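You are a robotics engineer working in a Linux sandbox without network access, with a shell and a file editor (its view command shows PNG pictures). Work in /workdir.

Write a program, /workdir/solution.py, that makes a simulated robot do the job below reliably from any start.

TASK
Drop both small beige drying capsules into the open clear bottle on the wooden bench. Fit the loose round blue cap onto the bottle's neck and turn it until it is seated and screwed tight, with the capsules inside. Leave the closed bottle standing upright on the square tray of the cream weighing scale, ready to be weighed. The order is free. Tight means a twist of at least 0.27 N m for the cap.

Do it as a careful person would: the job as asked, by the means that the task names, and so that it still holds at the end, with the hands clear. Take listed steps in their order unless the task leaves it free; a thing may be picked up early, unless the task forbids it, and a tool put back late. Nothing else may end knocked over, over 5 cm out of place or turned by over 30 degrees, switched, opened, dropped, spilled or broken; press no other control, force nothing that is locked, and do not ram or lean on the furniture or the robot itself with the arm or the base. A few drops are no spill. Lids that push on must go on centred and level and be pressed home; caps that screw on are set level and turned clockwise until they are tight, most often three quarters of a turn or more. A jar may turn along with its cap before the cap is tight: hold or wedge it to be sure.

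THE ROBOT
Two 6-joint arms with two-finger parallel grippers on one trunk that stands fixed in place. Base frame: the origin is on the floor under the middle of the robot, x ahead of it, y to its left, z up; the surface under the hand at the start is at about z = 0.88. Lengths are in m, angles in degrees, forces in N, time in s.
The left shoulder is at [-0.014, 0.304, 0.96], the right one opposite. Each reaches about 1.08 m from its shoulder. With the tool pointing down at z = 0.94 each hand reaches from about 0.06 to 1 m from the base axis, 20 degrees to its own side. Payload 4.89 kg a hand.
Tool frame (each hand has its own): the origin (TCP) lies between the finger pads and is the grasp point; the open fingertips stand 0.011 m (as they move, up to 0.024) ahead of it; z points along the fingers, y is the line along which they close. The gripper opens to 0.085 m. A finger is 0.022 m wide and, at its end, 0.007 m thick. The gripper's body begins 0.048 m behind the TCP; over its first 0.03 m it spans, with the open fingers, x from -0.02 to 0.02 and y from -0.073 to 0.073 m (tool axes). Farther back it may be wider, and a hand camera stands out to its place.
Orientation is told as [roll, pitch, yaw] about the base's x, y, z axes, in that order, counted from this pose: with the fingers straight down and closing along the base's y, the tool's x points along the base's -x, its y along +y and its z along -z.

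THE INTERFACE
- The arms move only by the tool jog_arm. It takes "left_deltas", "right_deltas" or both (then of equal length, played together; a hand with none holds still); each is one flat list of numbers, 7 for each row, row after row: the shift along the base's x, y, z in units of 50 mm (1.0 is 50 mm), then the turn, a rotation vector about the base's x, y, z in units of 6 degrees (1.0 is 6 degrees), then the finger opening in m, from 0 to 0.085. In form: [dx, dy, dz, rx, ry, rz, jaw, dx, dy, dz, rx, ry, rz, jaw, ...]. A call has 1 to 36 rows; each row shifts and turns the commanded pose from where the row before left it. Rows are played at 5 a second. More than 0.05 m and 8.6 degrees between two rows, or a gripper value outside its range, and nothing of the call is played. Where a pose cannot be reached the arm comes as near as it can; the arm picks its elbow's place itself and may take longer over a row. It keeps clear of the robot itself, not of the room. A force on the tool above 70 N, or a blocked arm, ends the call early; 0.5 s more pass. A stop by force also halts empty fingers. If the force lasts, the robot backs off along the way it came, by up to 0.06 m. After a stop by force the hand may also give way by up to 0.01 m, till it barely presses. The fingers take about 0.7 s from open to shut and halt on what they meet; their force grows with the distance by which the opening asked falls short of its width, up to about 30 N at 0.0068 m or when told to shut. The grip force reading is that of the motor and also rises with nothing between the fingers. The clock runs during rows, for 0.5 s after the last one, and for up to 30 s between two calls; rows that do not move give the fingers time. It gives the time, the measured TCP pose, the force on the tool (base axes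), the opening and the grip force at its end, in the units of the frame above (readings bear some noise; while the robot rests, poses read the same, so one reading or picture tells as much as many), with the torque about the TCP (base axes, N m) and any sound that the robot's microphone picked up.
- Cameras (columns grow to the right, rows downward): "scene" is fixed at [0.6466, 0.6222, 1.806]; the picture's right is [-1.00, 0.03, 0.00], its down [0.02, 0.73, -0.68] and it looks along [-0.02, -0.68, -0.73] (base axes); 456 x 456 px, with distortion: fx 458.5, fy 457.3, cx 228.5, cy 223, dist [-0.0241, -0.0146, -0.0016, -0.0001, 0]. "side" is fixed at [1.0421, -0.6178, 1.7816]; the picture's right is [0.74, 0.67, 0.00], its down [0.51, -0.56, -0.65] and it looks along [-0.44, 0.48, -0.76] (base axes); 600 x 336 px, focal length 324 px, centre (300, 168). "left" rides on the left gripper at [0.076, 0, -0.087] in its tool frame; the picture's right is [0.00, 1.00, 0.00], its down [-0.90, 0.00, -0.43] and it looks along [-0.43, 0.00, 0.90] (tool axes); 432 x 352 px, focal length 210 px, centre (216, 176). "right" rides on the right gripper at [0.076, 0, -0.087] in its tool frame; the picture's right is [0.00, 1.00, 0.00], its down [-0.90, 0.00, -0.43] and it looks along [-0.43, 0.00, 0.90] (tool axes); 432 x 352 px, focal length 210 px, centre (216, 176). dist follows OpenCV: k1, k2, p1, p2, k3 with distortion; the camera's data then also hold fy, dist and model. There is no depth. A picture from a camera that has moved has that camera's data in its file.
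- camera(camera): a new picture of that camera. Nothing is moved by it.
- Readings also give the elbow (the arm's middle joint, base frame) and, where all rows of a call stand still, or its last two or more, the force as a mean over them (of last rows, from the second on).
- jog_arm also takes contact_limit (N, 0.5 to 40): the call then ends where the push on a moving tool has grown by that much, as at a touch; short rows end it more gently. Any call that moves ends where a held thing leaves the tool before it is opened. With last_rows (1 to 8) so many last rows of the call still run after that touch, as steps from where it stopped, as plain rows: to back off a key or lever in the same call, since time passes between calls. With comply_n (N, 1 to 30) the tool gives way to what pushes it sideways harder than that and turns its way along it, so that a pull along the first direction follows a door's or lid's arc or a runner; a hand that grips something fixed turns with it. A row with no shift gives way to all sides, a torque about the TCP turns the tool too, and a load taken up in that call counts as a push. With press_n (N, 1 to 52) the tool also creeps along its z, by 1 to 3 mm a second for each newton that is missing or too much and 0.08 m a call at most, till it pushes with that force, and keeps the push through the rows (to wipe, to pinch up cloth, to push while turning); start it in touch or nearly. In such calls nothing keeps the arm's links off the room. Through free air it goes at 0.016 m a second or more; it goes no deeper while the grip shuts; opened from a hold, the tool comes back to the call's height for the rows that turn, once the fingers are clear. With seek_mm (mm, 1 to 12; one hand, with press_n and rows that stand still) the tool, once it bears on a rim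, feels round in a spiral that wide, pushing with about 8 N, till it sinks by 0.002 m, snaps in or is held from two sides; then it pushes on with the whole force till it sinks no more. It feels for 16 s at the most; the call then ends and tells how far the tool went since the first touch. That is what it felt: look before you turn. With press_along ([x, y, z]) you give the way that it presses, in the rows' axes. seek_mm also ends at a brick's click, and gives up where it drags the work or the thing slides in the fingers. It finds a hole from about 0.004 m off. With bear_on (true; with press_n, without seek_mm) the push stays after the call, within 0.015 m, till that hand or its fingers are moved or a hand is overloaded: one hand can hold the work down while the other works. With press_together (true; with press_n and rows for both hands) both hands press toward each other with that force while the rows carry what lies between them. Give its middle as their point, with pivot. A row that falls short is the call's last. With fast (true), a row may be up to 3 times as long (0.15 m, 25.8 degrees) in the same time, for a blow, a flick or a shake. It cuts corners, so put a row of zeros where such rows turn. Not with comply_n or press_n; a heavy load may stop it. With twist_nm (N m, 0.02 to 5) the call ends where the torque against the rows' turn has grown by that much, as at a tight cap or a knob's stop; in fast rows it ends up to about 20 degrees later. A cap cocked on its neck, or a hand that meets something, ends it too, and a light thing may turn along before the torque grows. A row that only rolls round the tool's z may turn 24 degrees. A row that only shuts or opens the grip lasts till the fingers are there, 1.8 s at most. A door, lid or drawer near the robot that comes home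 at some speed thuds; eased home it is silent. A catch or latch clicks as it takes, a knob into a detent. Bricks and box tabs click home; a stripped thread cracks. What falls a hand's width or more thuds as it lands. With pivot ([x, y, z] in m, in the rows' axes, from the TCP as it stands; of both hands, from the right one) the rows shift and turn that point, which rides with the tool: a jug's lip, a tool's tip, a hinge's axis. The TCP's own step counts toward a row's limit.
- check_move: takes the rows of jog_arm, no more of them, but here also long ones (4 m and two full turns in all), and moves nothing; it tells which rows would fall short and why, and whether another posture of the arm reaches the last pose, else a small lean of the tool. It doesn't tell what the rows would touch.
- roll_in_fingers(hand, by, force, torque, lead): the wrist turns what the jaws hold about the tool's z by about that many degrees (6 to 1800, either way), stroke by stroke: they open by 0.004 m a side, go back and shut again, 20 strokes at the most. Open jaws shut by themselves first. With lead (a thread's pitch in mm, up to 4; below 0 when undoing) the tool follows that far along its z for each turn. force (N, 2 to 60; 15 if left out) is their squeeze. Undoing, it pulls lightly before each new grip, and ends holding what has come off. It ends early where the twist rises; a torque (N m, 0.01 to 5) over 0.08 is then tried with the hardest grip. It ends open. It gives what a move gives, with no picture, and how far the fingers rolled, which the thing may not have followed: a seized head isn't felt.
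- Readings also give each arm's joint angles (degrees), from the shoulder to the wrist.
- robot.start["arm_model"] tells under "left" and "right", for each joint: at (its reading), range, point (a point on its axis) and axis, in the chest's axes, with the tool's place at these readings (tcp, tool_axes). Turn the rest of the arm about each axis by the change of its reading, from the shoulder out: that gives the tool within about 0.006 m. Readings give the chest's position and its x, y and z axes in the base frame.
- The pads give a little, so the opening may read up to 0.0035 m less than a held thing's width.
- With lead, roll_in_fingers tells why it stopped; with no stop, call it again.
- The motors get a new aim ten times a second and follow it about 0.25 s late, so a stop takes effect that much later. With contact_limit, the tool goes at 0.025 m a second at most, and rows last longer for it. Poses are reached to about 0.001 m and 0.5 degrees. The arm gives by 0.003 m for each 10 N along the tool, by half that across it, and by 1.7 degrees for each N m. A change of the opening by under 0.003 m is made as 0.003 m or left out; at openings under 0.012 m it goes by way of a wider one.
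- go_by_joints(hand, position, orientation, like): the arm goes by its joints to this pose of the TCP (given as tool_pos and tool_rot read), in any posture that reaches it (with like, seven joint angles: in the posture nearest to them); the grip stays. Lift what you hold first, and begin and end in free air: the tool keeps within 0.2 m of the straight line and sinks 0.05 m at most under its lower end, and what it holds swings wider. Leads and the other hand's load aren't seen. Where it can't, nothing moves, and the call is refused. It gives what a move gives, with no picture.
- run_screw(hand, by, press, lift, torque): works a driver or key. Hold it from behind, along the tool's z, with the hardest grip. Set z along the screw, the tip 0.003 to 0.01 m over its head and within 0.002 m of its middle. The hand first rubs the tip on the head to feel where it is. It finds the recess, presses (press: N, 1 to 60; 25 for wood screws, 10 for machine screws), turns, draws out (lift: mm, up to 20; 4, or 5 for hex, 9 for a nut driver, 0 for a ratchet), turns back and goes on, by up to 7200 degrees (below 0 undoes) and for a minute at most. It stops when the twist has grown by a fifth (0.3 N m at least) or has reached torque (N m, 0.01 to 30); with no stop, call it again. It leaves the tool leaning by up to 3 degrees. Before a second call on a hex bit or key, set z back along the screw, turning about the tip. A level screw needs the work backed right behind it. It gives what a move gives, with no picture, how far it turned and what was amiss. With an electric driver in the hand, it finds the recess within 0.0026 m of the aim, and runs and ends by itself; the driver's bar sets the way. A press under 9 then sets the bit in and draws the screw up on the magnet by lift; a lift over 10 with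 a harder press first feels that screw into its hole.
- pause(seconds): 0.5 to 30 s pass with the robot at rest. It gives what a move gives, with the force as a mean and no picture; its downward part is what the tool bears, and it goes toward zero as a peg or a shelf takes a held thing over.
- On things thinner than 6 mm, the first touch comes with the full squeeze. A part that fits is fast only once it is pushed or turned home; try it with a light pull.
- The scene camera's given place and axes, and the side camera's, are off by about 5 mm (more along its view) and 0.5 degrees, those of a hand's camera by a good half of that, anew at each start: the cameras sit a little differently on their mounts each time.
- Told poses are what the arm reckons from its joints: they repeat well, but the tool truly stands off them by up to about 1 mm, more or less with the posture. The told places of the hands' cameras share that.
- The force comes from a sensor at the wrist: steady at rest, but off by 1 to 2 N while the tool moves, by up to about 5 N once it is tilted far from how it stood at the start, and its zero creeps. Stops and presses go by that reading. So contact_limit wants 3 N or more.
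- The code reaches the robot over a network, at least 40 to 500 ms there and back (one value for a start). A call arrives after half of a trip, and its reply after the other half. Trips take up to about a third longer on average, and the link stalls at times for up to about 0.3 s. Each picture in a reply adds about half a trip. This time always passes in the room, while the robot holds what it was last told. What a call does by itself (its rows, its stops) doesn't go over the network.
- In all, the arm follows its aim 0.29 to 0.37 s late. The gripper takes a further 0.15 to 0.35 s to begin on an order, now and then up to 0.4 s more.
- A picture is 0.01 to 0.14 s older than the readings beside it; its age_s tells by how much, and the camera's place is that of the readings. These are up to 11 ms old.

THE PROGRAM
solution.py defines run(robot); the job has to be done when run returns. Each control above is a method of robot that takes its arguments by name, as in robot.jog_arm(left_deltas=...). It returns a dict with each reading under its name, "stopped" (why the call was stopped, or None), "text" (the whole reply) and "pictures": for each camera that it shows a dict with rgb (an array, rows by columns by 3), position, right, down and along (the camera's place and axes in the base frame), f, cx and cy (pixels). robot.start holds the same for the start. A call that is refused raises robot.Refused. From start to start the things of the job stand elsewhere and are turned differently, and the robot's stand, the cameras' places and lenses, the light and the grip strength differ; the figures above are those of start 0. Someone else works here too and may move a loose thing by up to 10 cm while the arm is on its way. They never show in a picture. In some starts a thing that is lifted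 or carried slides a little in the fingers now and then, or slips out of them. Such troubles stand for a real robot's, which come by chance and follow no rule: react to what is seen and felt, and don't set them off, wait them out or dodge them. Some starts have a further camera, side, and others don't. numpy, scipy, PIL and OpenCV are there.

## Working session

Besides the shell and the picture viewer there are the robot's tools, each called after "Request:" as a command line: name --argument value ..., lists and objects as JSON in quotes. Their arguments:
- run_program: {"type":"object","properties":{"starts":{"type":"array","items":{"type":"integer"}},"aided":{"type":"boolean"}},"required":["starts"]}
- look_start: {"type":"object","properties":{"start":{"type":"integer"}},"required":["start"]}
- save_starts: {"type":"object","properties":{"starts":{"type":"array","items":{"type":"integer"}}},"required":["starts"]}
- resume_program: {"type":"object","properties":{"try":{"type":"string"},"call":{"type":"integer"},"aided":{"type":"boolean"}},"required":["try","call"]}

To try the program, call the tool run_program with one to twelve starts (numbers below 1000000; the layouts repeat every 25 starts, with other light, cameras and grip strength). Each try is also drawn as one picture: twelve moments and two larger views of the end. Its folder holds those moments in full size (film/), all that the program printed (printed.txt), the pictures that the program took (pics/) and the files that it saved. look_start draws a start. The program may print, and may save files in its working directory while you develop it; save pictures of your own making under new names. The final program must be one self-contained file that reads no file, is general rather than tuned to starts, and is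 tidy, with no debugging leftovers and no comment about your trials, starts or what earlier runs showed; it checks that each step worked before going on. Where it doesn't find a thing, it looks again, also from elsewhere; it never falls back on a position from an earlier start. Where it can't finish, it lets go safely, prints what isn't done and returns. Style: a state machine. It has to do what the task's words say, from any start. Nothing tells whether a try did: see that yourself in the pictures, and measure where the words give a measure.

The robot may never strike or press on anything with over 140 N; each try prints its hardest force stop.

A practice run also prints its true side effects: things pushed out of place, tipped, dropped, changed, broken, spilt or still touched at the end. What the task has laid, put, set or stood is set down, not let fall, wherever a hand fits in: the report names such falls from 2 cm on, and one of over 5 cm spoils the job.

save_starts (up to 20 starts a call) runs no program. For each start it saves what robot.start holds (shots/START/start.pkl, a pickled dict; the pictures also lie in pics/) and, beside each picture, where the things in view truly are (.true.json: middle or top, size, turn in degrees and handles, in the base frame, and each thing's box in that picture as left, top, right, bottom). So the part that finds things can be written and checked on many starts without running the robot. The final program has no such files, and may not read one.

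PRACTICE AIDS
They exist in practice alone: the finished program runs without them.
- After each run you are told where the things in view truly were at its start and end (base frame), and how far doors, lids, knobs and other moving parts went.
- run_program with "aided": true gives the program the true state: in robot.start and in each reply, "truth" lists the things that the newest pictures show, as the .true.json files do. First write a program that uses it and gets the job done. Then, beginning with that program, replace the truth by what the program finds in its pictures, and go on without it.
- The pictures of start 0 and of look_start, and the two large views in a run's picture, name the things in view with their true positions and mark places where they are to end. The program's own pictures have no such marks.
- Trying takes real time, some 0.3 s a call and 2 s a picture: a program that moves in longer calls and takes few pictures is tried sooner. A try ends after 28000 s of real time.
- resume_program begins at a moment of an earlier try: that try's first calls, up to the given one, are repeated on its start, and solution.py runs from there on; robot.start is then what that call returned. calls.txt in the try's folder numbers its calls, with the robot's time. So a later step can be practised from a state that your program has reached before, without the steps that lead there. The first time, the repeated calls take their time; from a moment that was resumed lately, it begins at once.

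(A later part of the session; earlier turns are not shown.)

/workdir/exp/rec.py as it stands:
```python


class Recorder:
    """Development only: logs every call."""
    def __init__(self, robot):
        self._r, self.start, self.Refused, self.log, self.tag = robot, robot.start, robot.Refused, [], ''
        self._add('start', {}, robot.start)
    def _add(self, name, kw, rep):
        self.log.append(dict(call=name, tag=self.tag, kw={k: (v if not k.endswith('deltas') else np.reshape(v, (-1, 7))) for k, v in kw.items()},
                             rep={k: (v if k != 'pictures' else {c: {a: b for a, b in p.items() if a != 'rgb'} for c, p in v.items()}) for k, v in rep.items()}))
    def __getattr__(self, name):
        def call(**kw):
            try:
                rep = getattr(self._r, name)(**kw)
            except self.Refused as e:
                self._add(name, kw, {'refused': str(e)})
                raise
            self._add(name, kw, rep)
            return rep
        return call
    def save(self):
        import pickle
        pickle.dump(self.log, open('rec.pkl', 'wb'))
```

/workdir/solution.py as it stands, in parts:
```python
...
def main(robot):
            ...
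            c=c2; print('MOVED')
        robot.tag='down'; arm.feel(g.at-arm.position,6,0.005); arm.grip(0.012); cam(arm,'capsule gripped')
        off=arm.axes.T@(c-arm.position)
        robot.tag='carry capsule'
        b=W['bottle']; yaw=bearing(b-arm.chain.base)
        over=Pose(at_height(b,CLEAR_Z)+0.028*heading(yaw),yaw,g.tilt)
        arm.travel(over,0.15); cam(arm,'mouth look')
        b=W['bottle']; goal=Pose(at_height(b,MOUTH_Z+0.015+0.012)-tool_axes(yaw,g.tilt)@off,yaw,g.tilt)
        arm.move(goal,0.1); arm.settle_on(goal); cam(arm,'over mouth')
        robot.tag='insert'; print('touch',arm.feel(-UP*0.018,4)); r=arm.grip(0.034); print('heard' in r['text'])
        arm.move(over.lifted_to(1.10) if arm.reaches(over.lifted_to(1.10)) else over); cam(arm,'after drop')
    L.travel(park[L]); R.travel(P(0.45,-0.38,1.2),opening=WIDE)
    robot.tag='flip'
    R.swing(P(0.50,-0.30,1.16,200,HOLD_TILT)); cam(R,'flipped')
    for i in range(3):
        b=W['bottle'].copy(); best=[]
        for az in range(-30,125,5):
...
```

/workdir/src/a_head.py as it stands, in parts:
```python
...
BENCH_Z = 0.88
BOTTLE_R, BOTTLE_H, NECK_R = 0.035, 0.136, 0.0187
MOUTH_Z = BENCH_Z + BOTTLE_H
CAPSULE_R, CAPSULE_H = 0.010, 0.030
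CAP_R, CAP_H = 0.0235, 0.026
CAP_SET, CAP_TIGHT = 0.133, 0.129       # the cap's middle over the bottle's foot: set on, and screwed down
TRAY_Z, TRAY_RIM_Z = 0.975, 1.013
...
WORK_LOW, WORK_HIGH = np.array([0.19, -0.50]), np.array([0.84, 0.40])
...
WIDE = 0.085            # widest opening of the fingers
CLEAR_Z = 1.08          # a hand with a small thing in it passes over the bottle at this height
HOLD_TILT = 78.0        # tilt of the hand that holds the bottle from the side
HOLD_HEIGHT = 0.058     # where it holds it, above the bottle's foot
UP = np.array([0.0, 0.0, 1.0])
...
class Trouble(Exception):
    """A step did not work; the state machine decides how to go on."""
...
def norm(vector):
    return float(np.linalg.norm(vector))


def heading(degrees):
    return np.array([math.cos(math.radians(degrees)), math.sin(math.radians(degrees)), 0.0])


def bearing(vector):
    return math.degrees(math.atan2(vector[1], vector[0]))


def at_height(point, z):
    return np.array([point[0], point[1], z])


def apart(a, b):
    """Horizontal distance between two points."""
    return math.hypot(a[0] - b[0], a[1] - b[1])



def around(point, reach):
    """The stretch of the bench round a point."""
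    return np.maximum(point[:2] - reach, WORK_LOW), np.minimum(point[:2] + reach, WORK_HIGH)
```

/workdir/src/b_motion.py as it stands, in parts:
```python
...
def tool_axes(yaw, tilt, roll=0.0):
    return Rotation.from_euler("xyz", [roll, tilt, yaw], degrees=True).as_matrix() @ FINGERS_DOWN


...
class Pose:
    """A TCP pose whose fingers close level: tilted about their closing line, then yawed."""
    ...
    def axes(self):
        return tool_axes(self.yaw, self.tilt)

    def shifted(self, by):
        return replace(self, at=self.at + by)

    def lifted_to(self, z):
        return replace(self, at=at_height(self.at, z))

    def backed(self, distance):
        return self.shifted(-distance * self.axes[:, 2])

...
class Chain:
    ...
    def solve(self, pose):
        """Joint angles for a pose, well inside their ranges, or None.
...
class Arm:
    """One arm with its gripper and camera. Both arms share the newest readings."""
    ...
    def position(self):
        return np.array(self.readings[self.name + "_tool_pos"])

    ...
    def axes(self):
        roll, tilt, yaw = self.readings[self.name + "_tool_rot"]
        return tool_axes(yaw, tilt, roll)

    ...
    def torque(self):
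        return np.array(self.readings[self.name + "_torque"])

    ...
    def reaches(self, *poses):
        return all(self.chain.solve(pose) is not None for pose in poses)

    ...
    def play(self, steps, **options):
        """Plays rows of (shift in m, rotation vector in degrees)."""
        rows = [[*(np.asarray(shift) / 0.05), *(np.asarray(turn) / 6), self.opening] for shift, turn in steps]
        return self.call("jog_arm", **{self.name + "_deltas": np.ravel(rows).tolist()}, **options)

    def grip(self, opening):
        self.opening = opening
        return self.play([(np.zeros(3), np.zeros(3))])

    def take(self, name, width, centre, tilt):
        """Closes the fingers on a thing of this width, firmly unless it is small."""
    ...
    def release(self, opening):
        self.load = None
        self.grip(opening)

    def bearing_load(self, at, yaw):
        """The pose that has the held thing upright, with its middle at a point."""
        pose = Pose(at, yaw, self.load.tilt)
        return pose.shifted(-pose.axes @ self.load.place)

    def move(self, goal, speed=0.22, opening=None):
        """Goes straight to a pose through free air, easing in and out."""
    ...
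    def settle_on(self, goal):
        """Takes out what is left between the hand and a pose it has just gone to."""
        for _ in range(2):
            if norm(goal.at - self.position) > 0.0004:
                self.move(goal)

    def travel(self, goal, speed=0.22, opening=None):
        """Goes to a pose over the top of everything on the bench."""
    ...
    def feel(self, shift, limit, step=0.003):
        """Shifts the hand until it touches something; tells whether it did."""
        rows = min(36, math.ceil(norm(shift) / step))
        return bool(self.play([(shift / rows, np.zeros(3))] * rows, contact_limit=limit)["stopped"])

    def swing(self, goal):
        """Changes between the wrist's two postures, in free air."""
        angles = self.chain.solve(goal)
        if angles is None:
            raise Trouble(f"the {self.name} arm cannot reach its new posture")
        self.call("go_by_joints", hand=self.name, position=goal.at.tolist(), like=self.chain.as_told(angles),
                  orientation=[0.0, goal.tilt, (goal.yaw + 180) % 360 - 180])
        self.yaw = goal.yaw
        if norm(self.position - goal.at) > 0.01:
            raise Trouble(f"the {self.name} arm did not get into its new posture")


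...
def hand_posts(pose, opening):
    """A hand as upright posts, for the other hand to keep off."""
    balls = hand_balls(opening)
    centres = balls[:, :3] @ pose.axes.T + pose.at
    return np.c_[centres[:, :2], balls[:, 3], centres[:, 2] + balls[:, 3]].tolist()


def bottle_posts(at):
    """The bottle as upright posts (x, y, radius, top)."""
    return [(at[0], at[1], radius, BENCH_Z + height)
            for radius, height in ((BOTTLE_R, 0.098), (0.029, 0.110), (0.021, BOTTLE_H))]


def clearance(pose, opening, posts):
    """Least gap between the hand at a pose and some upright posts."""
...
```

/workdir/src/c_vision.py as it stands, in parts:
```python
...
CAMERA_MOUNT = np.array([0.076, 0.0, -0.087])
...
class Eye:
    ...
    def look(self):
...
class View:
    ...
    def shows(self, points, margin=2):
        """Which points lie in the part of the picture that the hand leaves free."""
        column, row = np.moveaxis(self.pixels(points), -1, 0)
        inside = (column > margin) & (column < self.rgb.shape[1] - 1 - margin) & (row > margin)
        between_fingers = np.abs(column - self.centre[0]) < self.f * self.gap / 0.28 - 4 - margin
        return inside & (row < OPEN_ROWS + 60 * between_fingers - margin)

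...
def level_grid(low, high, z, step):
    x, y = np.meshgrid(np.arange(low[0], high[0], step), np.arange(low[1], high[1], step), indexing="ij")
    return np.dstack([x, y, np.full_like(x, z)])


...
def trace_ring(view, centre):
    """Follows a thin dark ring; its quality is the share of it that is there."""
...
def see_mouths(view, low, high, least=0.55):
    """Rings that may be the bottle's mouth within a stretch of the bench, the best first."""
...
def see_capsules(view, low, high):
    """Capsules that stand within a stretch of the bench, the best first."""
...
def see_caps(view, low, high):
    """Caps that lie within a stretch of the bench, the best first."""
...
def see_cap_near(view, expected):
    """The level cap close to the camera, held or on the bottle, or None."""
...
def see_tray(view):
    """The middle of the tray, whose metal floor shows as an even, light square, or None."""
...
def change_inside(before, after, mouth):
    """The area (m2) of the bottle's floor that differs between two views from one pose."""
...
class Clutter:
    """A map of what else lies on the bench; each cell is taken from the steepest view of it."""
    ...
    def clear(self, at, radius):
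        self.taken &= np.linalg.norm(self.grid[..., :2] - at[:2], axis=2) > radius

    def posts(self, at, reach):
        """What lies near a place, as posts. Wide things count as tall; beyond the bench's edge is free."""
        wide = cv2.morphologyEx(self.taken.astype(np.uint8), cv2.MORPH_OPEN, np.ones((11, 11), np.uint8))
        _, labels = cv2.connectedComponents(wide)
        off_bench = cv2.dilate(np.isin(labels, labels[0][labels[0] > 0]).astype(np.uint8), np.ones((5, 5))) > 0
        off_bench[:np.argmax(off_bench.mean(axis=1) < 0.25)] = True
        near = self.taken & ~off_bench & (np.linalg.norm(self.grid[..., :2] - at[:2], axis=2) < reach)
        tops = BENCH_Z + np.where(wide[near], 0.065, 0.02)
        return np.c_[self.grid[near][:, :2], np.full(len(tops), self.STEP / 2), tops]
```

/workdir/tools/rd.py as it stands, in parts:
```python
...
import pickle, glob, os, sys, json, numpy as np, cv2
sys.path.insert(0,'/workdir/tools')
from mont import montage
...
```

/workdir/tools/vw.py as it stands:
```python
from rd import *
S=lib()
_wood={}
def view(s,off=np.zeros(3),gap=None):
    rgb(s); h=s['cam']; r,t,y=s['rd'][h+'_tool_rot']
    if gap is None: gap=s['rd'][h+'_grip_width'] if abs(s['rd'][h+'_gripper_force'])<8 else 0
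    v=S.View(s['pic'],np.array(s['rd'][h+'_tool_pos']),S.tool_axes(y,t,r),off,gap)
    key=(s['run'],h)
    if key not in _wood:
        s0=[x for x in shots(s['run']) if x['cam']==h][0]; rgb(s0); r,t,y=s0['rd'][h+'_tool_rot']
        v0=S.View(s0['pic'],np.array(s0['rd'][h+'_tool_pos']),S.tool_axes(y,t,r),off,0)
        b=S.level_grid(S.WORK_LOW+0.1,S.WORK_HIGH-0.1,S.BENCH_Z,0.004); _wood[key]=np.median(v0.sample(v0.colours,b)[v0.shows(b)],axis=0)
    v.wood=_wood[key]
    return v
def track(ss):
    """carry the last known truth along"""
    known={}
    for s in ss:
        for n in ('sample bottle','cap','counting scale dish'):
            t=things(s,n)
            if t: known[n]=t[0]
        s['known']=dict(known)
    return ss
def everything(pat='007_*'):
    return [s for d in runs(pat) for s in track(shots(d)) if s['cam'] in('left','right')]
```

View /workdir/view/a.png

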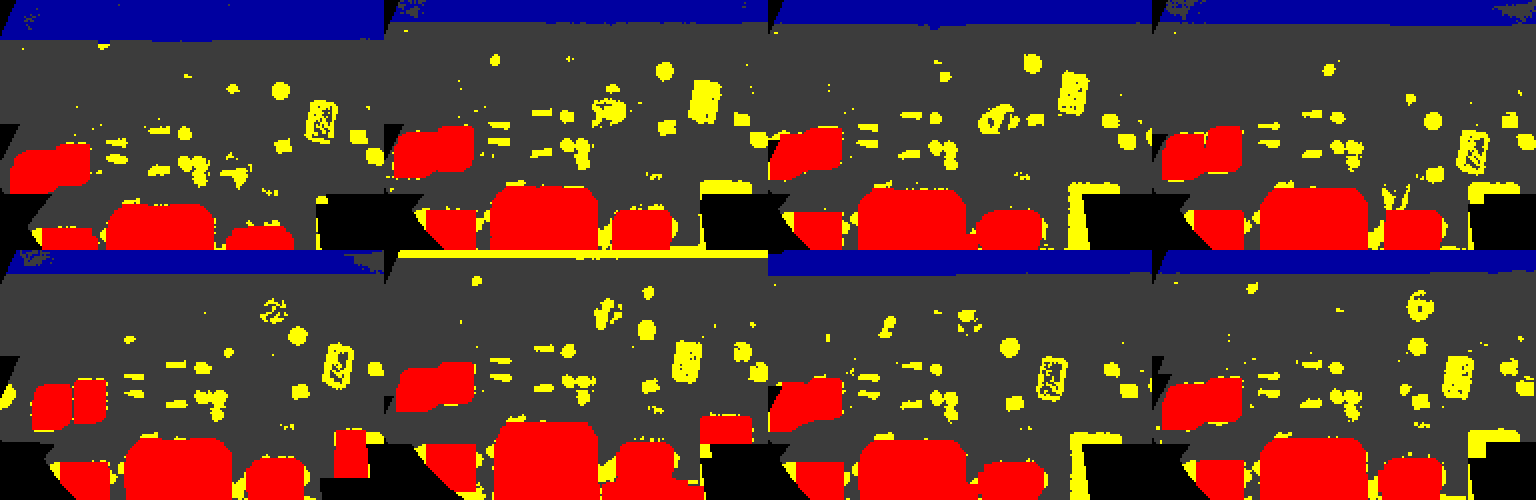

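```bash
cd /workdir && python3 - <<'E'
p='src/c_vision.py'; s=open(p).read()
s=s.replace('''        near = self.taken & ~off_bench & (np.linalg.norm(self.grid[..., :2] - at[:2], axis=2) < reach)
        tops = BENCH_Z + np.where(wide[near], 0.065, 0.02)
''','''        solid = cv2.morphologyEx(self.taken.astype(np.uint8), cv2.MORPH_OPEN, np.ones((2, 2), np.uint8)) > 0
        near = solid & ~off_bench & (np.linalg.norm(self.grid[..., :2] - at[:2], axis=2) < reach)
        tops = BENCH_Z + np.where(wide[near], 0.065, 0.025)
''')
open(p,'w').write(s)
E
cat > src/d_plan.py <<'E'


# ---------------------------------------------------------------- choosing poses

@dataclass(frozen=True)
class Kind:
    """A small round thing that is taken from above."""

    name: str
    radius: float
    height: float
    opening: float      # of the fingers, on the way to it
    lead: float         # how far above its middle the pads take it
    see: object


CAPSULE = Kind("capsule", CAPSULE_R, CAPSULE_H, 0.045, 0.006, see_capsules)
CAP = Kind("cap", CAP_R, CAP_H, 0.068, 0.001, see_caps)

PAD_AHEAD = 0.013                               # from the TCP to the part of the pads that grips
STAND_OFF = 0.07                                # from here the holding hand goes in at the bottle
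LOOKS = ((0, 14), (-15, 28), (-30, 42))         # the hand's tilt, and the slant at which it then sees a thing
SIDE_REST = Pose(np.array([0.56, -0.45, 1.16]), 180, HOLD_TILT)


def facing(arm, point):
    """The yaw at which a hand faces a point from its own side of the bench."""
    return float(np.clip(bearing(point - arm.chain.base), -50, 50))


def vantage(arm, target, yaw, z=CLEAR_Z, looks=LOOKS):
    """A pose at height z from which the hand's camera looks down at a point, or None."""
    for tilt, slant in looks:
        pose = Pose(at_height(target, z), yaw, tilt)
        mount = pose.axes @ CAMERA_MOUNT
        behind = (z + mount[2] - target[2]) * math.tan(math.radians(slant))
        pose = pose.shifted(-behind * heading(yaw) - at_height(mount, 0))
        if arm.reaches(pose):
            return pose
    return None


def feeding_tilts(arm, mouth):
    """The tilts at which a hand can work over the bottle's mouth."""
    return [tilt for tilt in (0, -15, -30)
            if arm.reaches(*(Pose(at_height(mouth, z), facing(arm, mouth), tilt) for z in (MOUTH_Z, CLEAR_Z)))]


def top_grasps(arm, point, tilts):
    """Poses all round that have the pads at a point."""
    poses = [Pose(point, facing(arm, point) + turn, tilt) for tilt in tilts for turn in range(-165, 166, 15)]
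    return [pose.backed(PAD_AHEAD) for pose in poses]


def side_grasps(arm, mouth):
    """The poses in which a hand can take the bottle from the side and lift it, with the strain of each."""
    found = []
    for azimuth in range(-30, 121, 5):
        grasp = Pose(at_height(mouth, BENCH_Z + HOLD_HEIGHT), 180 + azimuth, HOLD_TILT)
        outside = grasp.backed(STAND_OFF)
        postures = []
        for pose in (outside, grasp, outside.lifted_to(SIDE_CLEAR_Z), grasp.lifted_to(SIDE_CLEAR_Z)):
            postures.append(arm.chain.solve(pose))
            if postures[-1] is None:
                break
        else:
            found.append((grasp, max(abs(angles[4] + 90) + 3 * max(0, angles[2] - 138) for angles in postures)))
    return found


def nearest(things, point):
    return min(things, key=lambda thing: apart(thing.at, point), default=None)
E
cat > src/e_job.py <<'E'


# ---------------------------------------------------------------- the job

class State(enum.Enum):
    SURVEY = "look over the bench"
    FIND_TRAY = "find the scale's tray"
    SHIFT_BOTTLE = "move the bottle to where both hands reach it"
    PICK_CAPSULE = "pick up a capsule"
    DROP_CAPSULE = "drop the capsule into the bottle"
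    HOLD_BOTTLE = "take hold of the bottle"
    PICK_CAP = "pick up the cap"
    SEAT_CAP = "set the cap on the neck"
    SCREW_CAP = "screw the cap tight"
    CARRY_BOTTLE = "stand the bottle on the tray"
    DONE = "done"


class Closure(enum.Enum):
    OFF = "the cap is not on the bottle"
    LOOSE = "the cap is not screwed tight"
    TIGHT = "the cap is tight"


class Job:
    """The state machine. Each state does one step and checks it; what is known then decides the next."""

    TRIES = 6               # for each state
    TWIST = 0.45            # N m, well over what counts as tight

    def __init__(self, robot):
        readings = dict(robot.start)
        self.left = Arm(robot, "left", readings, Pose(np.array([0.36, 0.50, 1.20])))
        self.right = Arm(robot, "right", readings, Pose(np.array([0.38, -0.55, 1.20])))
        self.arms = (self.left, self.right)
        self.clutter, self.surveyed = Clutter(), False
        self.bottle = self.cap = self.tray = self.last_seen = None
        self.capsules, self.failed_grasps = [], []
        self.inside = self.perhaps_inside = self.empty_surveys = 0
        self.closure, self.cap_before_hold, self.on_tray = Closure.OFF, False, False
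        self.troubles = dict.fromkeys(State, 0)

    def run(self):
        for _ in range(60):
            state = self.next_state()
            if state is State.DONE:
                print("Done: the closed bottle stands on the tray with both capsules in it.")
                return
            try:
                getattr(self, state.name.lower())()
            except Trouble as trouble:
                print(f"Could not {state.value}: {trouble}.")
                self.troubles[state] += 1
                self.recover(trouble)
                if self.troubles[state] >= self.TRIES:
                    break
        self.give_up()

    def next_state(self):
        if self.on_tray:
            return State.DONE
        if self.bottle is None or not self.surveyed:
            return State.SURVEY
        if self.tray is None:
            return State.FIND_TRAY
        if self.holder("capsule"):
            return State.DROP_CAPSULE
        if not self.holder("bottle") and not self.workable(self.bottle):
            return State.SHIFT_BOTTLE
        if self.inside < 2:
            return State.PICK_CAPSULE if self.capsules else State.SURVEY
        cap_wanted = self.closure is Closure.OFF and not self.holder("cap")
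        if cap_wanted and self.cap is None:
            return State.SURVEY
        if cap_wanted and (self.holder("bottle") or self.cap_before_hold):
            return State.PICK_CAP
        if not self.holder("bottle"):
            return State.HOLD_BOTTLE
        return {Closure.OFF: State.SEAT_CAP, Closure.LOOSE: State.SCREW_CAP}.get(self.closure, State.CARRY_BOTTLE)

    # ------------------------------------------------------------ states

    def survey(self):
        """Looks at the bench from above: all of it the first time, later until what is wanted shows."""
        if self.holder("bottle"):
            self.let_go_of_bottle()
        for arm, pose in self.survey_poses():
            self.use(arm)
            arm.travel(pose, opening=None if arm.load else WIDE)
            self.note(arm.eye.look())
            if self.surveyed and self.next_state() is not State.SURVEY:
                self.empty_surveys = 0
                return
        self.surveyed = True
        if self.next_state() is State.SURVEY:
            self.empty_surveys += 1
            if self.bottle is not None and self.perhaps_inside and self.empty_surveys > 1:
                self.inside, self.perhaps_inside, self.empty_surveys = self.inside + 1, self.perhaps_inside - 1, 0
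                return
            wanted = "bottle" if self.bottle is None else "capsule" if self.inside < 2 else "cap"
            raise Trouble(f"no {wanted} is to be seen")

    def find_tray(self):
        arm = self.right
        self.use(arm)
        for x, y, tilt in ((0.70, -0.18, -35), (0.62, -0.18, -35), (0.72, -0.30, -30), (0.66, -0.02, -35)):
            arm.travel(Pose(np.array([x, y, 1.22]), 0, tilt), opening=None if arm.load else WIDE)
            self.tray = see_tray(arm.eye.look())
            if self.tray is not None:
                return
        raise Trouble("it is not to be seen")

    def shift_bottle(self):
        """Takes the bottle by its neck and carries it low over the bench to a free place."""
        free = [arm for arm in self.arms if not arm.load and feeding_tilts(arm, self.bottle)]
        if not free:
            raise Trouble("no free hand reaches it")
        arm = min(free, key=lambda arm: apart(arm.chain.base, self.bottle))
        self.sight_bottle(arm)
        if self.workable(self.bottle):
            return
        spot, lift = self.place_for_bottle()
        neck = at_height(self.bottle, MOUTH_Z - 0.011)
        grasp = top_grasps(arm, neck, feeding_tilts(arm, self.bottle)[:1])[11]
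        arm.travel(grasp.shifted(0.04 * UP), opening=0.06)
        self.check_mouth(arm)
        self.close_in(arm, grasp)
        arm.take("bottle", 2 * (NECK_R if self.closure is Closure.OFF else CAP_R), at_height(neck, BENCH_Z), grasp.tilt)
        arm.move(grasp.shifted(lift * UP), 0.05)
        arm.move(arm.bearing_load(at_height(spot, BENCH_Z + lift), facing(arm, spot)), 0.08)
        self.set_down(arm, BENCH_Z, 0.06)
        self.bottle = at_height(spot, MOUTH_Z)
        arm.move(arm.pose.lifted_to(CLEAR_Z))
        self.sight_bottle(arm)

    def pick_capsule(self):
        capsule = self.capsules.pop(0)
        self.last_seen = capsule.at
        able = [arm for arm in self.arms if vantage(arm, capsule.at, facing(arm, capsule.at))]
        arm = min(able or self.arms, key=lambda arm: max(apart(arm.chain.base, capsule.at), apart(arm.chain.base, self.bottle))
                  - 0.1 * arm.eye.calibrated)
        try:
            self.sight_bottle(arm)
        except Trouble:
            self.capsules.append(capsule)
            raise
        self.pick(arm, CAPSULE, capsule.at, feeding_tilts(arm, self.bottle))

    def drop_capsule(self):
        """Feeds the capsule into the mouth, lets go, and looks whether the bottle's inside has changed."""
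        arm = self.holder("capsule")
        before = self.sight_bottle(arm)
        lookout = arm.pose
        try:
            above = arm.bearing_load(self.bottle + (CAPSULE_H / 2 + 0.012) * UP, lookout.yaw)
            arm.move(above, 0.1)
            arm.settle_on(above)
            self.check_mouth(arm)
            if arm.feel(-0.018 * UP, 4):
                arm.eye.calibrated = False
                raise Trouble("it met the rim")
            arm.release(0.034)
        except Slipped as slip:
            print(f"Over the bottle, {slip}.")
            arm.release(0.034)
        self.last_seen = self.bottle
        self.perhaps_inside += 1
        arm.move(arm.pose.lifted_to(CLEAR_Z))
        arm.move(lookout)
        after = arm.eye.look()
        ring = trace_ring(after, self.bottle)
        if not ring or apart(ring.at, self.bottle) > 0.003 or change_inside(before.view, after, self.bottle) < 6e-5:
            raise Trouble("it is not to be seen in the bottle")
        self.inside, self.perhaps_inside = self.inside + 1, self.perhaps_inside - 1

    def hold_bottle(self):
        """The right hand takes the bottle from the side, while the left one's camera watches the mouth."""
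        holder, watcher = self.right, self.left
        if not holder.sideways:
            self.park(watcher)
            holder.travel(replace(SIDE_REST, yaw=0, tilt=0), opening=WIDE)
            holder.swing(SIDE_REST)
        self.sight_bottle(watcher)
        grasp = self.plan_hold()
        if self.closure is Closure.OFF and not watcher.load and self.room_for_cap(grasp) < 0:
            self.cap_before_hold = True
            return
        watcher.travel(vantage(watcher, self.bottle, facing(watcher, self.bottle), 1.22, ((0, 20), *LOOKS[1:])) or watcher.rest)
        outside = grasp.backed(STAND_OFF)
        holder.move(outside.lifted_to(SIDE_CLEAR_Z), opening=WIDE)
        self.check_mouth(watcher)
        holder.move(outside.shifted(0.04 * UP), 0.15)
        self.close_in(holder, outside)
        self.check_mouth(watcher)
        self.close_in(holder, grasp)
        holder.take("bottle", 2 * BOTTLE_R, at_height(self.bottle, BENCH_Z), HOLD_TILT)

    def pick_cap(self):
        self.last_seen, self.cap, self.cap_before_hold = self.cap.at, None, True
        self.pick(self.left, CAP, self.last_seen, [0])

    def seat_cap(self):
        """Lines the cap up with the mouth, both seen in one picture, and lowers it until it bears."""
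        arm = self.left
        self.follow_cap(arm, self.sight_bottle(arm, 90).view)
        above = arm.bearing_load(self.bottle + (CAP_H / 2 + 0.008) * UP, 90)
        arm.move(above.shifted(0.008 * UP), 0.1)
        arm.move(above, 0.1)
        arm.settle_on(above)
        arm.feel(-0.034 * UP, 5, 0.002)
        if self.follow_cap(arm, arm.eye.look())[2] > BENCH_Z + CAP_SET + 0.005:
            arm.play([(np.zeros(3), np.zeros(3))] * 4, press_n=8, seek_mm=4)
            if self.follow_cap(arm, arm.eye.look())[2] > BENCH_Z + CAP_SET + 0.005:
                raise Trouble("it does not go down over the neck")
        self.closure = Closure.LOOSE

    def screw_cap(self):
        """Turns the cap in strokes of half a turn until the twist rises, then by small steps to the full twist."""
        arm, turned = self.left, 0.0
        for stroke in range(7):
            if stroke or not arm.load or norm(arm.load.place - [0, 0, PAD_AHEAD]) > 0.003:
                self.regrip_cap()
            start, slack = arm.pose.yaw, arm.torque[2]
            stopped = arm.turn(-180, press_n=5, twist_nm=0.15)
            turned += start - arm.pose.yaw
            if stopped:
                break
        else:
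            raise Trouble("the twist does not rise")
        for _ in range(16):
            if arm.torque[2] - slack > self.TWIST:
                break
            arm.turn(-3)
        twist = arm.torque[2] - slack
        if twist < self.TWIST:
            raise Trouble(f"the twist stays at {twist:.2f} N m")
        print(f"The cap went round by {turned:.0f} degrees and took {twist:.2f} N m.")
        arm.release(0.058)
        arm.move(arm.pose.lifted_to(CLEAR_Z))
        self.closure = Closure.TIGHT

    def carry_bottle(self):
        arm = self.right
        self.park(self.left)
        for _ in range(3):
            hold = arm.pose
            arm.move(hold.shifted(0.015 * UP), 0.04)
            if self.follow_bottle()[2] > BENCH_Z + 0.009:
                break
            self.set_down(arm, BENCH_Z, WIDE)
            arm.move(hold)
            arm.take("bottle", 2 * BOTTLE_R, at_height(self.bottle, BENCH_Z), HOLD_TILT)
        yaw = 180 + bearing(self.tray - arm.chain.base) - 6
        for place, facing_yaw in ((self.bottle, arm.pose.yaw), (self.tray + 0.22 * heading(yaw), yaw), (self.tray, yaw)):
            arm.move(arm.bearing_load(at_height(place, TRAY_RIM_Z + 0.035), facing_yaw), 0.12)
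            self.follow_bottle()
        self.set_down(arm, TRAY_Z, WIDE)
        arm.move(arm.pose.backed(0.1), 0.1)
        cap = see_cap_near(arm.eye.look(), self.tray + CAP_TIGHT * UP)
        if cap is None or abs(cap.at[2] - TRAY_Z - CAP_TIGHT) > 0.01 or apart(cap.at, self.tray) > 0.045:
            raise Trouble("it is not to be seen standing there")
        self.on_tray = True
        arm.move(arm.pose.shifted(0.08 * (heading(yaw) + UP)))

    # ------------------------------------------------------------ looking

    def survey_poses(self):
        """Where to look from: at the place where a thing was last seen, then all over; lower if that failed."""
        poses = []
        if self.last_seen is not None:
            arm = min(self.arms, key=lambda arm: apart(arm.chain.base, self.last_seen))
            poses.append((arm, vantage(arm, at_height(self.last_seen, BENCH_Z), facing(arm, self.last_seen), 1.18)))
        for arm, side in ((self.left, 1), (self.right, -1)):
            if self.empty_surveys % 2 == 0:
                places = [(0.34, 0.18, 1.26, 0), (0.55, 0.18, 1.26, 0), (0.66, 0.18, 1.24, -15)]
            else:
                places = [(x, y, 1.17, 0) for y, xs in ((0.33, (0.66, 0.5, 0.33)), (0.1, (0.33, 0.5, 0.66))) for x in xs]
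            yaw = side * (0, -25, 25)[self.empty_surveys % 3]
            poses += [(arm, Pose(np.array([x, side * y - 0.03, z]), yaw, tilt)) for x, y, z, tilt in places]
        return [(arm, pose) for arm, pose in poses if pose and arm.reaches(pose)]

    def note(self, view):
        """Takes in whatever a view of the bench shows."""
        if not self.surveyed:
            self.clutter.note(view)
        if self.closure is Closure.OFF:
            rings = see_mouths(view, WORK_LOW, WORK_HIGH)
            if rings and (self.bottle is None or rings[0].quality > 0.8):
                self.bottle = rings[0].at
            if not self.holder("cap"):
                self.cap = next(iter(see_caps(view, WORK_LOW, WORK_HIGH)), self.cap)
        for capsule in see_capsules(view, WORK_LOW, WORK_HIGH):
            self.capsules = [known for known in self.capsules if apart(known.at, capsule.at) > 0.018] + [capsule]
        if self.bottle is not None:
            self.capsules = [known for known in self.capsules if apart(known.at, self.bottle) > BOTTLE_R + 0.005]
            self.clutter.clear(self.bottle, 0.065)
        self.capsules.sort(key=lambda capsule: capsule.misfit)
        for thing, reach in [(capsule, 0.028) for capsule in self.capsules] + [(self.cap, 0.042)] * bool(self.cap):
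            self.clutter.clear(thing.at, reach)

    def sight_bottle(self, arm, yaw=None):
        """Looks at the mouth from just above it, following it if it has moved; returns its ring."""
        self.use(arm)
        for turn in (0, 0, 45, -45, 0):
            pose = vantage(arm, self.bottle, (facing(arm, self.bottle) if yaw is None else yaw) + turn)
            if pose is None:
                continue
            arm.travel(pose, 0.15 if arm.load else 0.22)
            rings = see_mouths(arm.eye.look(), *around(self.bottle, 0.14))
            if rings:
                moved, self.bottle = apart(rings[0].at, self.bottle), rings[0].at
                if moved < 0.012 and arm.eye.calibrated:
                    return rings[0]
                if moved < 0.012:
                    self.calibrate(arm, rings[0])
        self.last_seen, self.bottle = self.bottle, None
        raise Trouble("the bottle is no longer where it was")

    def calibrate(self, arm, ring):
        """Finds how the hand's camera sits on its mount, by looking at the mouth from several sides."""
        rings, ahead = [ring], facing(arm, self.bottle)
        poses = [next(filter(None, (vantage(arm, self.bottle, ahead + share * (side - ahead)) for share in (1, 0.7, 0.4))), None)
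                 for side in (-90, 90)]
        poses.insert(1, vantage(arm, self.bottle, ahead, looks=((-15, 34), (-30, 42))))
        for pose in filter(None, poses):
            arm.travel(pose)
            rings += see_mouths(arm.eye.look(), *around(self.bottle, 0.012))[:1]
        mouth = arm.eye.calibrate(rings) if len(rings) > 1 else None
        if mouth is not None:
            self.bottle = mouth

    def check_mouth(self, arm):
        """Makes sure that the bottle has not been moved; the hand may hide much of the mouth."""
        ring = trace_ring(arm.eye.look(), self.bottle)
        if not ring or ring.quality < 0.25 or apart(ring.at, self.bottle) > 0.004:
            raise Trouble("the bottle is no longer where it was")

    def inspect(self, arm, kind, place):
        """Looks at a capsule or the cap from above, from other sides too if it does not show."""
        self.use(arm)
        for turn in (0, 60, -60):
            pose = vantage(arm, place, facing(arm, place) + turn)
            if pose:
                arm.travel(pose, opening=kind.opening)
                thing = self.spot(arm, kind, place)
                if thing:
                    return thing
        raise Trouble("it is no longer where it was")

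    def spot(self, arm, kind, place):
        seen = kind.see(arm.eye.look(), *around(place, 0.12))
        return nearest([thing for thing in seen if apart(thing.at, self.bottle) > BOTTLE_R + 0.005], place)

    def follow_cap(self, arm, view):
        """Measures where the held cap now is, as it may have slid in the fingers."""
        cap = see_cap_near(view, arm.position + arm.axes @ arm.load.place)
        if cap:
            arm.load.place = arm.axes.T @ (cap.at - arm.position)
        return arm.position + arm.axes @ arm.load.place

    def follow_bottle(self):
        """Measures by its cap where the held bottle's foot now is, as it may have slid in the fingers."""
        arm = self.right
        foot = arm.position + arm.axes @ arm.load.place
        cap = see_cap_near(arm.eye.look(), foot + CAP_TIGHT * UP)
        if cap:
            foot = at_height(foot, cap.at[2] - CAP_TIGHT)
            arm.load.place = arm.axes.T @ (foot - arm.position)
        return foot

    # ------------------------------------------------------------ choosing

    def holder(self, name):
        return next((arm for arm in self.arms if arm.load and arm.load.name == name), None)

    def workable(self, mouth):
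        """Whether the right hand can hold a bottle that stands there, and the left one turn its cap."""
        turning = [Pose(at_height(mouth, z) + 0.02 * heading(yaw), yaw) for z in (MOUTH_Z, CLEAR_Z) for yaw in (-90, 90)]
        return self.left.reaches(*turning) and len(side_grasps(self.right, mouth)) >= 6

    def loose_posts(self, but=None):
        """The capsules and the cap on the bench, as posts."""
        things = [(capsule, CAPSULE) for capsule in self.capsules] + [(self.cap, CAP)] * bool(self.cap)
        return [(*thing.at[:2], kind.radius, BENCH_Z + kind.height) for thing, kind in things
                if but is None or apart(thing.at, but) > 0.018]

    def plan_pick(self, arm, kind, thing, tilts):
        """The grasp that leaves most room round the hand."""
        posts = bottle_posts(self.bottle) + self.loose_posts(thing.at)
        if self.holder("bottle"):
            posts += hand_posts(self.right.pose, self.right.width)
        clutter = self.clutter.posts(thing.at, 0.14)

        def merit(pose):
            room = min(clearance(pose, kind.opening, posts), 0.015) + 0.4 * min(clearance(pose, kind.opening, clutter), 0.01)
            strain = 2e-4 * abs(pose.tilt) + 2e-5 * abs(pose.yaw - facing(arm, thing.at))
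            return room - strain - 0.01 * self.failed_near(pose)

        for pose in sorted(top_grasps(arm, thing.at + kind.lead * UP, tilts), key=merit, reverse=True):
            if clearance(pose, kind.opening, posts) > 0.001 and arm.reaches(pose, pose.lifted_to(CLEAR_Z)):
                return pose
        raise Trouble("the hand cannot get at it")

    def plan_hold(self):
        """The side grasp that is easiest on the arm and keeps off the cap and the clutter."""
        posts = np.vstack([self.clutter.posts(self.bottle, 0.4), np.reshape(self.loose_posts(), (-1, 4))])

        def cost(option):
            grasp, strain = option
            room = min(clearance(grasp.backed(back), WIDE, posts) for back in (0, STAND_OFF / 2, STAND_OFF))
            return strain - 5000 * min(room, 0.008) - 2000 * min(self.room_for_cap(grasp), 0.01) + 40 * self.failed_near(grasp)

        options = side_grasps(self.right, self.bottle)
        if not options:
            raise Trouble("the right hand cannot get at it")
        return min(options, key=cost)[0]

    def room_for_cap(self, hold):
        """The room that a hold on the bottle leaves for the other hand at the cap."""
        return clearance(hold, WIDE, [(*self.cap.at[:2], 0.05, CLEAR_Z)] if self.cap else [])

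    def failed_near(self, pose):
        return sum(norm(pose.at - failed.at) < 0.02 and abs(pose.yaw - failed.yaw) < 20 for failed in self.failed_grasps)

    def free_places(self, near, room):
        """Places in the middle of the bench with this much room round them, the nearest first."""
        posts = np.vstack([self.clutter.posts(near, 1.0), np.reshape(self.loose_posts(), (-1, 4))])
        places = level_grid((0.42, -0.08), (0.63, 0.17), BENCH_Z, 0.02).reshape(-1, 3)
        gaps = [np.min(np.linalg.norm(posts[:, :2] - place[:2], axis=1) - posts[:, 2], initial=1.0) for place in places]
        free = places[np.array(gaps) >= min(room, max(gaps))]
        return sorted(free, key=lambda place: apart(place, near)), posts

    def place_for_bottle(self):
        """A free place where the bottle can be worked on, and how far it has to be lifted on the way."""
        places, posts = self.free_places(self.bottle, BOTTLE_R + 0.035)
        spot = next((place for place in places if self.workable(at_height(place, MOUTH_Z))), None)
        if spot is None:
            raise Trouble("there is no free place for it")
        way = np.linspace(self.bottle[:2], spot[:2], 30)
        in_the_way = np.linalg.norm(way[:, None] - posts[:, :2], axis=2).min(axis=0) < BOTTLE_R + 0.008 + posts[:, 2]
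        return spot, posts[in_the_way, 3].max(initial=BENCH_Z) - BENCH_Z + 0.015

    # ------------------------------------------------------------ handling

    def park(self, arm):
        rest = SIDE_REST if arm.sideways else arm.rest
        if norm(arm.position - rest.at) > 0.01:
            arm.travel(rest)

    def use(self, arm):
        """Readies an arm for work from above, with the other one out of its way or at the bottle."""
        for other in self.arms:
            if other is not arm and other is not self.holder("bottle"):
                self.park(other)
        if arm.sideways:
            self.park(arm)
            arm.swing(replace(SIDE_REST, yaw=0, tilt=0))

    def close_in(self, arm, goal):
        """Goes the last stretch to a grasp slowly, ready to stop at a touch."""
        if arm.feel(goal.at - arm.position, 5, 0.005):
            self.failed_grasps.append(goal)
            raise Trouble("the hand touched something on the way")

    def pick(self, arm, kind, place, tilts):
        """Takes a capsule or the cap from above, after a last look from just over it."""
        thing = self.inspect(arm, kind, place)
        for _ in range(3):
            self.last_seen = thing.at
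            grasp = self.plan_pick(arm, kind, thing, tilts)
            arm.travel(grasp.shifted(0.045 * UP))
            seen = self.spot(arm, kind, thing.at)
            if seen is None:
                break
            if apart(seen.at, thing.at) < 0.004:
                self.capsules = [known for known in self.capsules if apart(known.at, seen.at) > 0.018]
                self.close_in(arm, grasp.shifted(seen.at - thing.at))
                arm.take(kind.name, 2 * kind.radius, seen.at, grasp.tilt)
                return
            thing = seen
        raise Trouble("it is no longer where it was")

    def regrip_cap(self):
        """Takes the cap on the neck afresh, squarely and with the wrist wound back."""
        arm = self.left
        arm.release(0.057)
        grasp = Pose(at_height(self.bottle, min(arm.position[2], BENCH_Z + CAP_SET + PAD_AHEAD)), 90)
        arm.move(grasp)
        arm.take("cap", 2 * CAP_R, grasp.at - PAD_AHEAD * UP, 0)

    def set_down(self, arm, z, opening):
        """Lowers a load, whose place is that of its foot, onto a surface and lets go once that bears it."""
        foot = (arm.position + arm.axes @ arm.load.place)[2]
        if foot > z + 0.016:
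            arm.move(arm.pose.shifted((z + 0.015 - foot) * UP), 0.08)
        if not arm.feel(-0.03 * UP, 4, 0.002):
            raise Trouble("nothing bears it")
        arm.release(opening)

    def let_go_of_bottle(self):
        arm = self.right
        arm.release(WIDE)
        self.withdraw(arm)

    def withdraw(self, arm):
        """Takes a hand up and out of the way of the things on the bench."""
        if arm.sideways and arm.position[2] < SIDE_CLEAR_Z - 0.01:
            back = [arm.pose.backed(distance) for distance in (STAND_OFF, 0.04, 0.0)]
            arm.move(next(filter(arm.reaches, back), arm.pose), 0.1)
            arm.move(arm.pose.lifted_to(SIDE_CLEAR_Z))
        elif arm.position[2] < CLEAR_Z - 0.005:
            arm.move(arm.pose.lifted_to(CLEAR_Z), 0.15)

    # ------------------------------------------------------------ when things go wrong

    def recover(self, trouble):
        """Brings the hands back into free air and forgets where a dropped thing was."""
        for _ in range(3):
            if isinstance(trouble, Slipped):
                self.lose(trouble)
            try:
                self.left.call("pause", seconds=2)
                for arm in self.arms:
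                    if not arm.load:
                        arm.grip(WIDE if arm.sideways else max(arm.opening, 0.045))
                    if arm is not self.holder("bottle") and not (arm.load and self.closure is Closure.LOOSE):
                        self.withdraw(arm)
                return
            except Trouble as further:
                trouble = further

    def lose(self, slip):
        self.last_seen = slip.where
        if slip.name == "bottle":
            self.bottle = None
        if slip.name == "capsule" and self.bottle is not None and apart(slip.where, self.bottle) < 0.05:
            self.perhaps_inside += 1

    def give_up(self):
        """Sets down what the hands hold, takes them clear and tells what is left to do."""
        for arm in self.arms:
            try:
                if arm.load:
                    self.put_away(arm)
                self.withdraw(arm)
            except Trouble as trouble:
                print(f"Could not clear the {arm.name} hand: {trouble}.")
        undone = [f"{2 - self.inside} of the capsules did not get into the bottle"] * (self.inside < 2)
        undone += [self.closure.value] * (self.closure is not Closure.TIGHT)
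        print("Not done: " + "; ".join(undone + ["the bottle does not stand on the tray"]) + ".")

    def put_away(self, arm):
        if arm.load.name == "bottle":
            spot, opening = self.bottle, WIDE
        elif self.closure is not Closure.OFF:
            return arm.release(CAP.opening)
        else:
            kind = CAP if arm.load.name == "cap" else CAPSULE
            self.use(arm)
            places = self.free_places(arm.position, 0.06)[0]
            spot = next((place for place in places if self.bottle is None or apart(place, self.bottle) > 0.12), places[0])
            arm.load.place, opening = arm.load.place - tool_axes(0, arm.load.tilt).T @ UP * kind.height / 2, kind.opening
        foot = arm.position + arm.axes @ arm.load.place
        arm.move(arm.bearing_load(at_height(spot, foot[2]), arm.pose.yaw), 0.12)
        return self.set_down(arm, BENCH_Z, opening)


def run(robot):
    Job(robot).run()
E
python3 - <<'E'
p='/workdir/src/b_motion.py'; s=open(p).read()
s=s.replace('''    def swing(self, goal):''','''    def turn(self, degrees, **options):
        """Turns the held thing about its upright axis; tells whether something stopped that."""
        rows, yaw = math.ceil(abs(degrees) / 5), self.pose.yaw
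        pivot = at_height(self.axes @ self.load.place, 0).tolist()
        self.yaw = yaw + degrees / 2
        stopped = self.play([(np.zeros(3), UP * degrees / rows)] * rows, pivot=pivot, **options)["stopped"]
        self.yaw = self.pose.yaw
        return bool(stopped)

    def swing(self, goal):''')
open(p,'w').write(s)
p='/workdir/src/a_head.py'; s=open(p).read()
s=s.replace("HOLD_TILT = 78.0 ","SIDE_CLEAR_Z = 1.11     # and a hand that lies on its side at this one\nHOLD_TILT = 78.0 ")
open(p,'w').write(s)
E
cat > exp/dev.py <<'E'


def run(robot):
    import time, sys
    rec = Recorder(robot)
    job = Job(rec)
    inner = job.next_state
    rec.states = []
    def tagged(state):
        method = getattr(job, state.name.lower())
        def call():
            rec.states.append(state.name.lower())
            return method()
        setattr(job, state.name.lower(), call)
    for state in State:
        if state is not State.DONE:
            tagged(state)
    add = rec._add
    def _add(name, kw, rep):
        f, names = sys._getframe(), []
        while f:
            if isinstance(f.f_locals.get('self'), Job): names.append(f.f_code.co_name)
            f = f.f_back
        rec.tag = '/'.join(reversed(names[:-1]))
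        add(name, kw, rep)
        rec.log[-1]['job'] = dict(bottle=job.bottle, off={a.name: a.eye.offset.copy() for a in job.arms},
                                  load={a.name: a.load and replace(a.load) for a in job.arms}, inside=job.inside, tray=job.tray)
    rec._add = _add
    try:
        DEV(job) if 'DEV' in globals() else job.run()
    finally:
        rec.save()
        print(' '.join(s[:4] + s[s.find('_'):][:5] * ('_' in s) for s in rec.states), 'cpu %.0f' % time.process_time())
E
cat > build.sh <<'E'
#!/bin/bash
# build.sh [dev [extra.py]]
cd /workdir
if [ "$1" = dev ]; then cat src/*.py exp/rec.py exp/dev.py $2 > solution.py; else cat src/*.py > solution.py; fi
python3 -c "import ast;ast.parse(open('solution.py').read())" && wc -l solution.py
E
chmod +x build.sh; ./build.sh dev; python3 -m pyflakes solution.py 2>&1 | head
cat > /tmp/t13.py <<'E'
import sys,time; sys.path.insert(0,'/workdir/tools')
from vw import *
o=[]
for s in everything():
    if s['tag']=='over mouth':
        v=view(s); b=S.at_height(s['known']['sample bottle']['centre'],1.016); r=S.trace_ring(v,b)
        r2=S.trace_ring(v,b+[0.03,0.02,0])
        o.append((None if r is None else (round(r.quality,2),round(S.apart(r.at,b)*1000)), r2 and round(r2.quality,2)))
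print(str(o).replace('np.float64',''))
E
python3 /tmp/t13.py
```

```text
1440 solution.py
python3.13: No module named pyflakes
[(((0.58), 1), (0.25)), (((0.59), 1), (0.3)), (((0.53), 3), (0.2)), (((0.7), 4), None), (((0.61), 3), (0.27)), (((0.59), 3), (0.28)), (((0.55), 3), None), (((0.53), 3), None), (((0.55), 2), None), (((0.55), 2), None), (((0.59), 1), None), (((0.61), 1), None), (((0.61), 3), None), (((0.59), 3), None), (((0.59), 1), None), (((0.56), 3), None), (((0.56), 2), None), (((0.56), 2), None), (((0.62), 0), None), (((0.62), 0), None), (((0.59), 5), None), (((0.56), 5), None), (((0.59), 2), (0.28)), (((0.59), 2), (0.34))]
```

```bash
cd /workdir && sed -i 's/ring.quality < 0.25 or/ring.quality < 0.38 or/' src/e_job.py && sed -i 's/a.load and replace(a.load)/a.load and dict(vars(a.load))/' exp/dev.py && ./build.sh dev && wc -l src/*.py
```

```text
1440 solution.py
   72 src/a_head.py
  281 src/b_motion.py
  390 src/c_vision.py
   72 src/d_plan.py
  569 src/e_job.py
 1384 total
```

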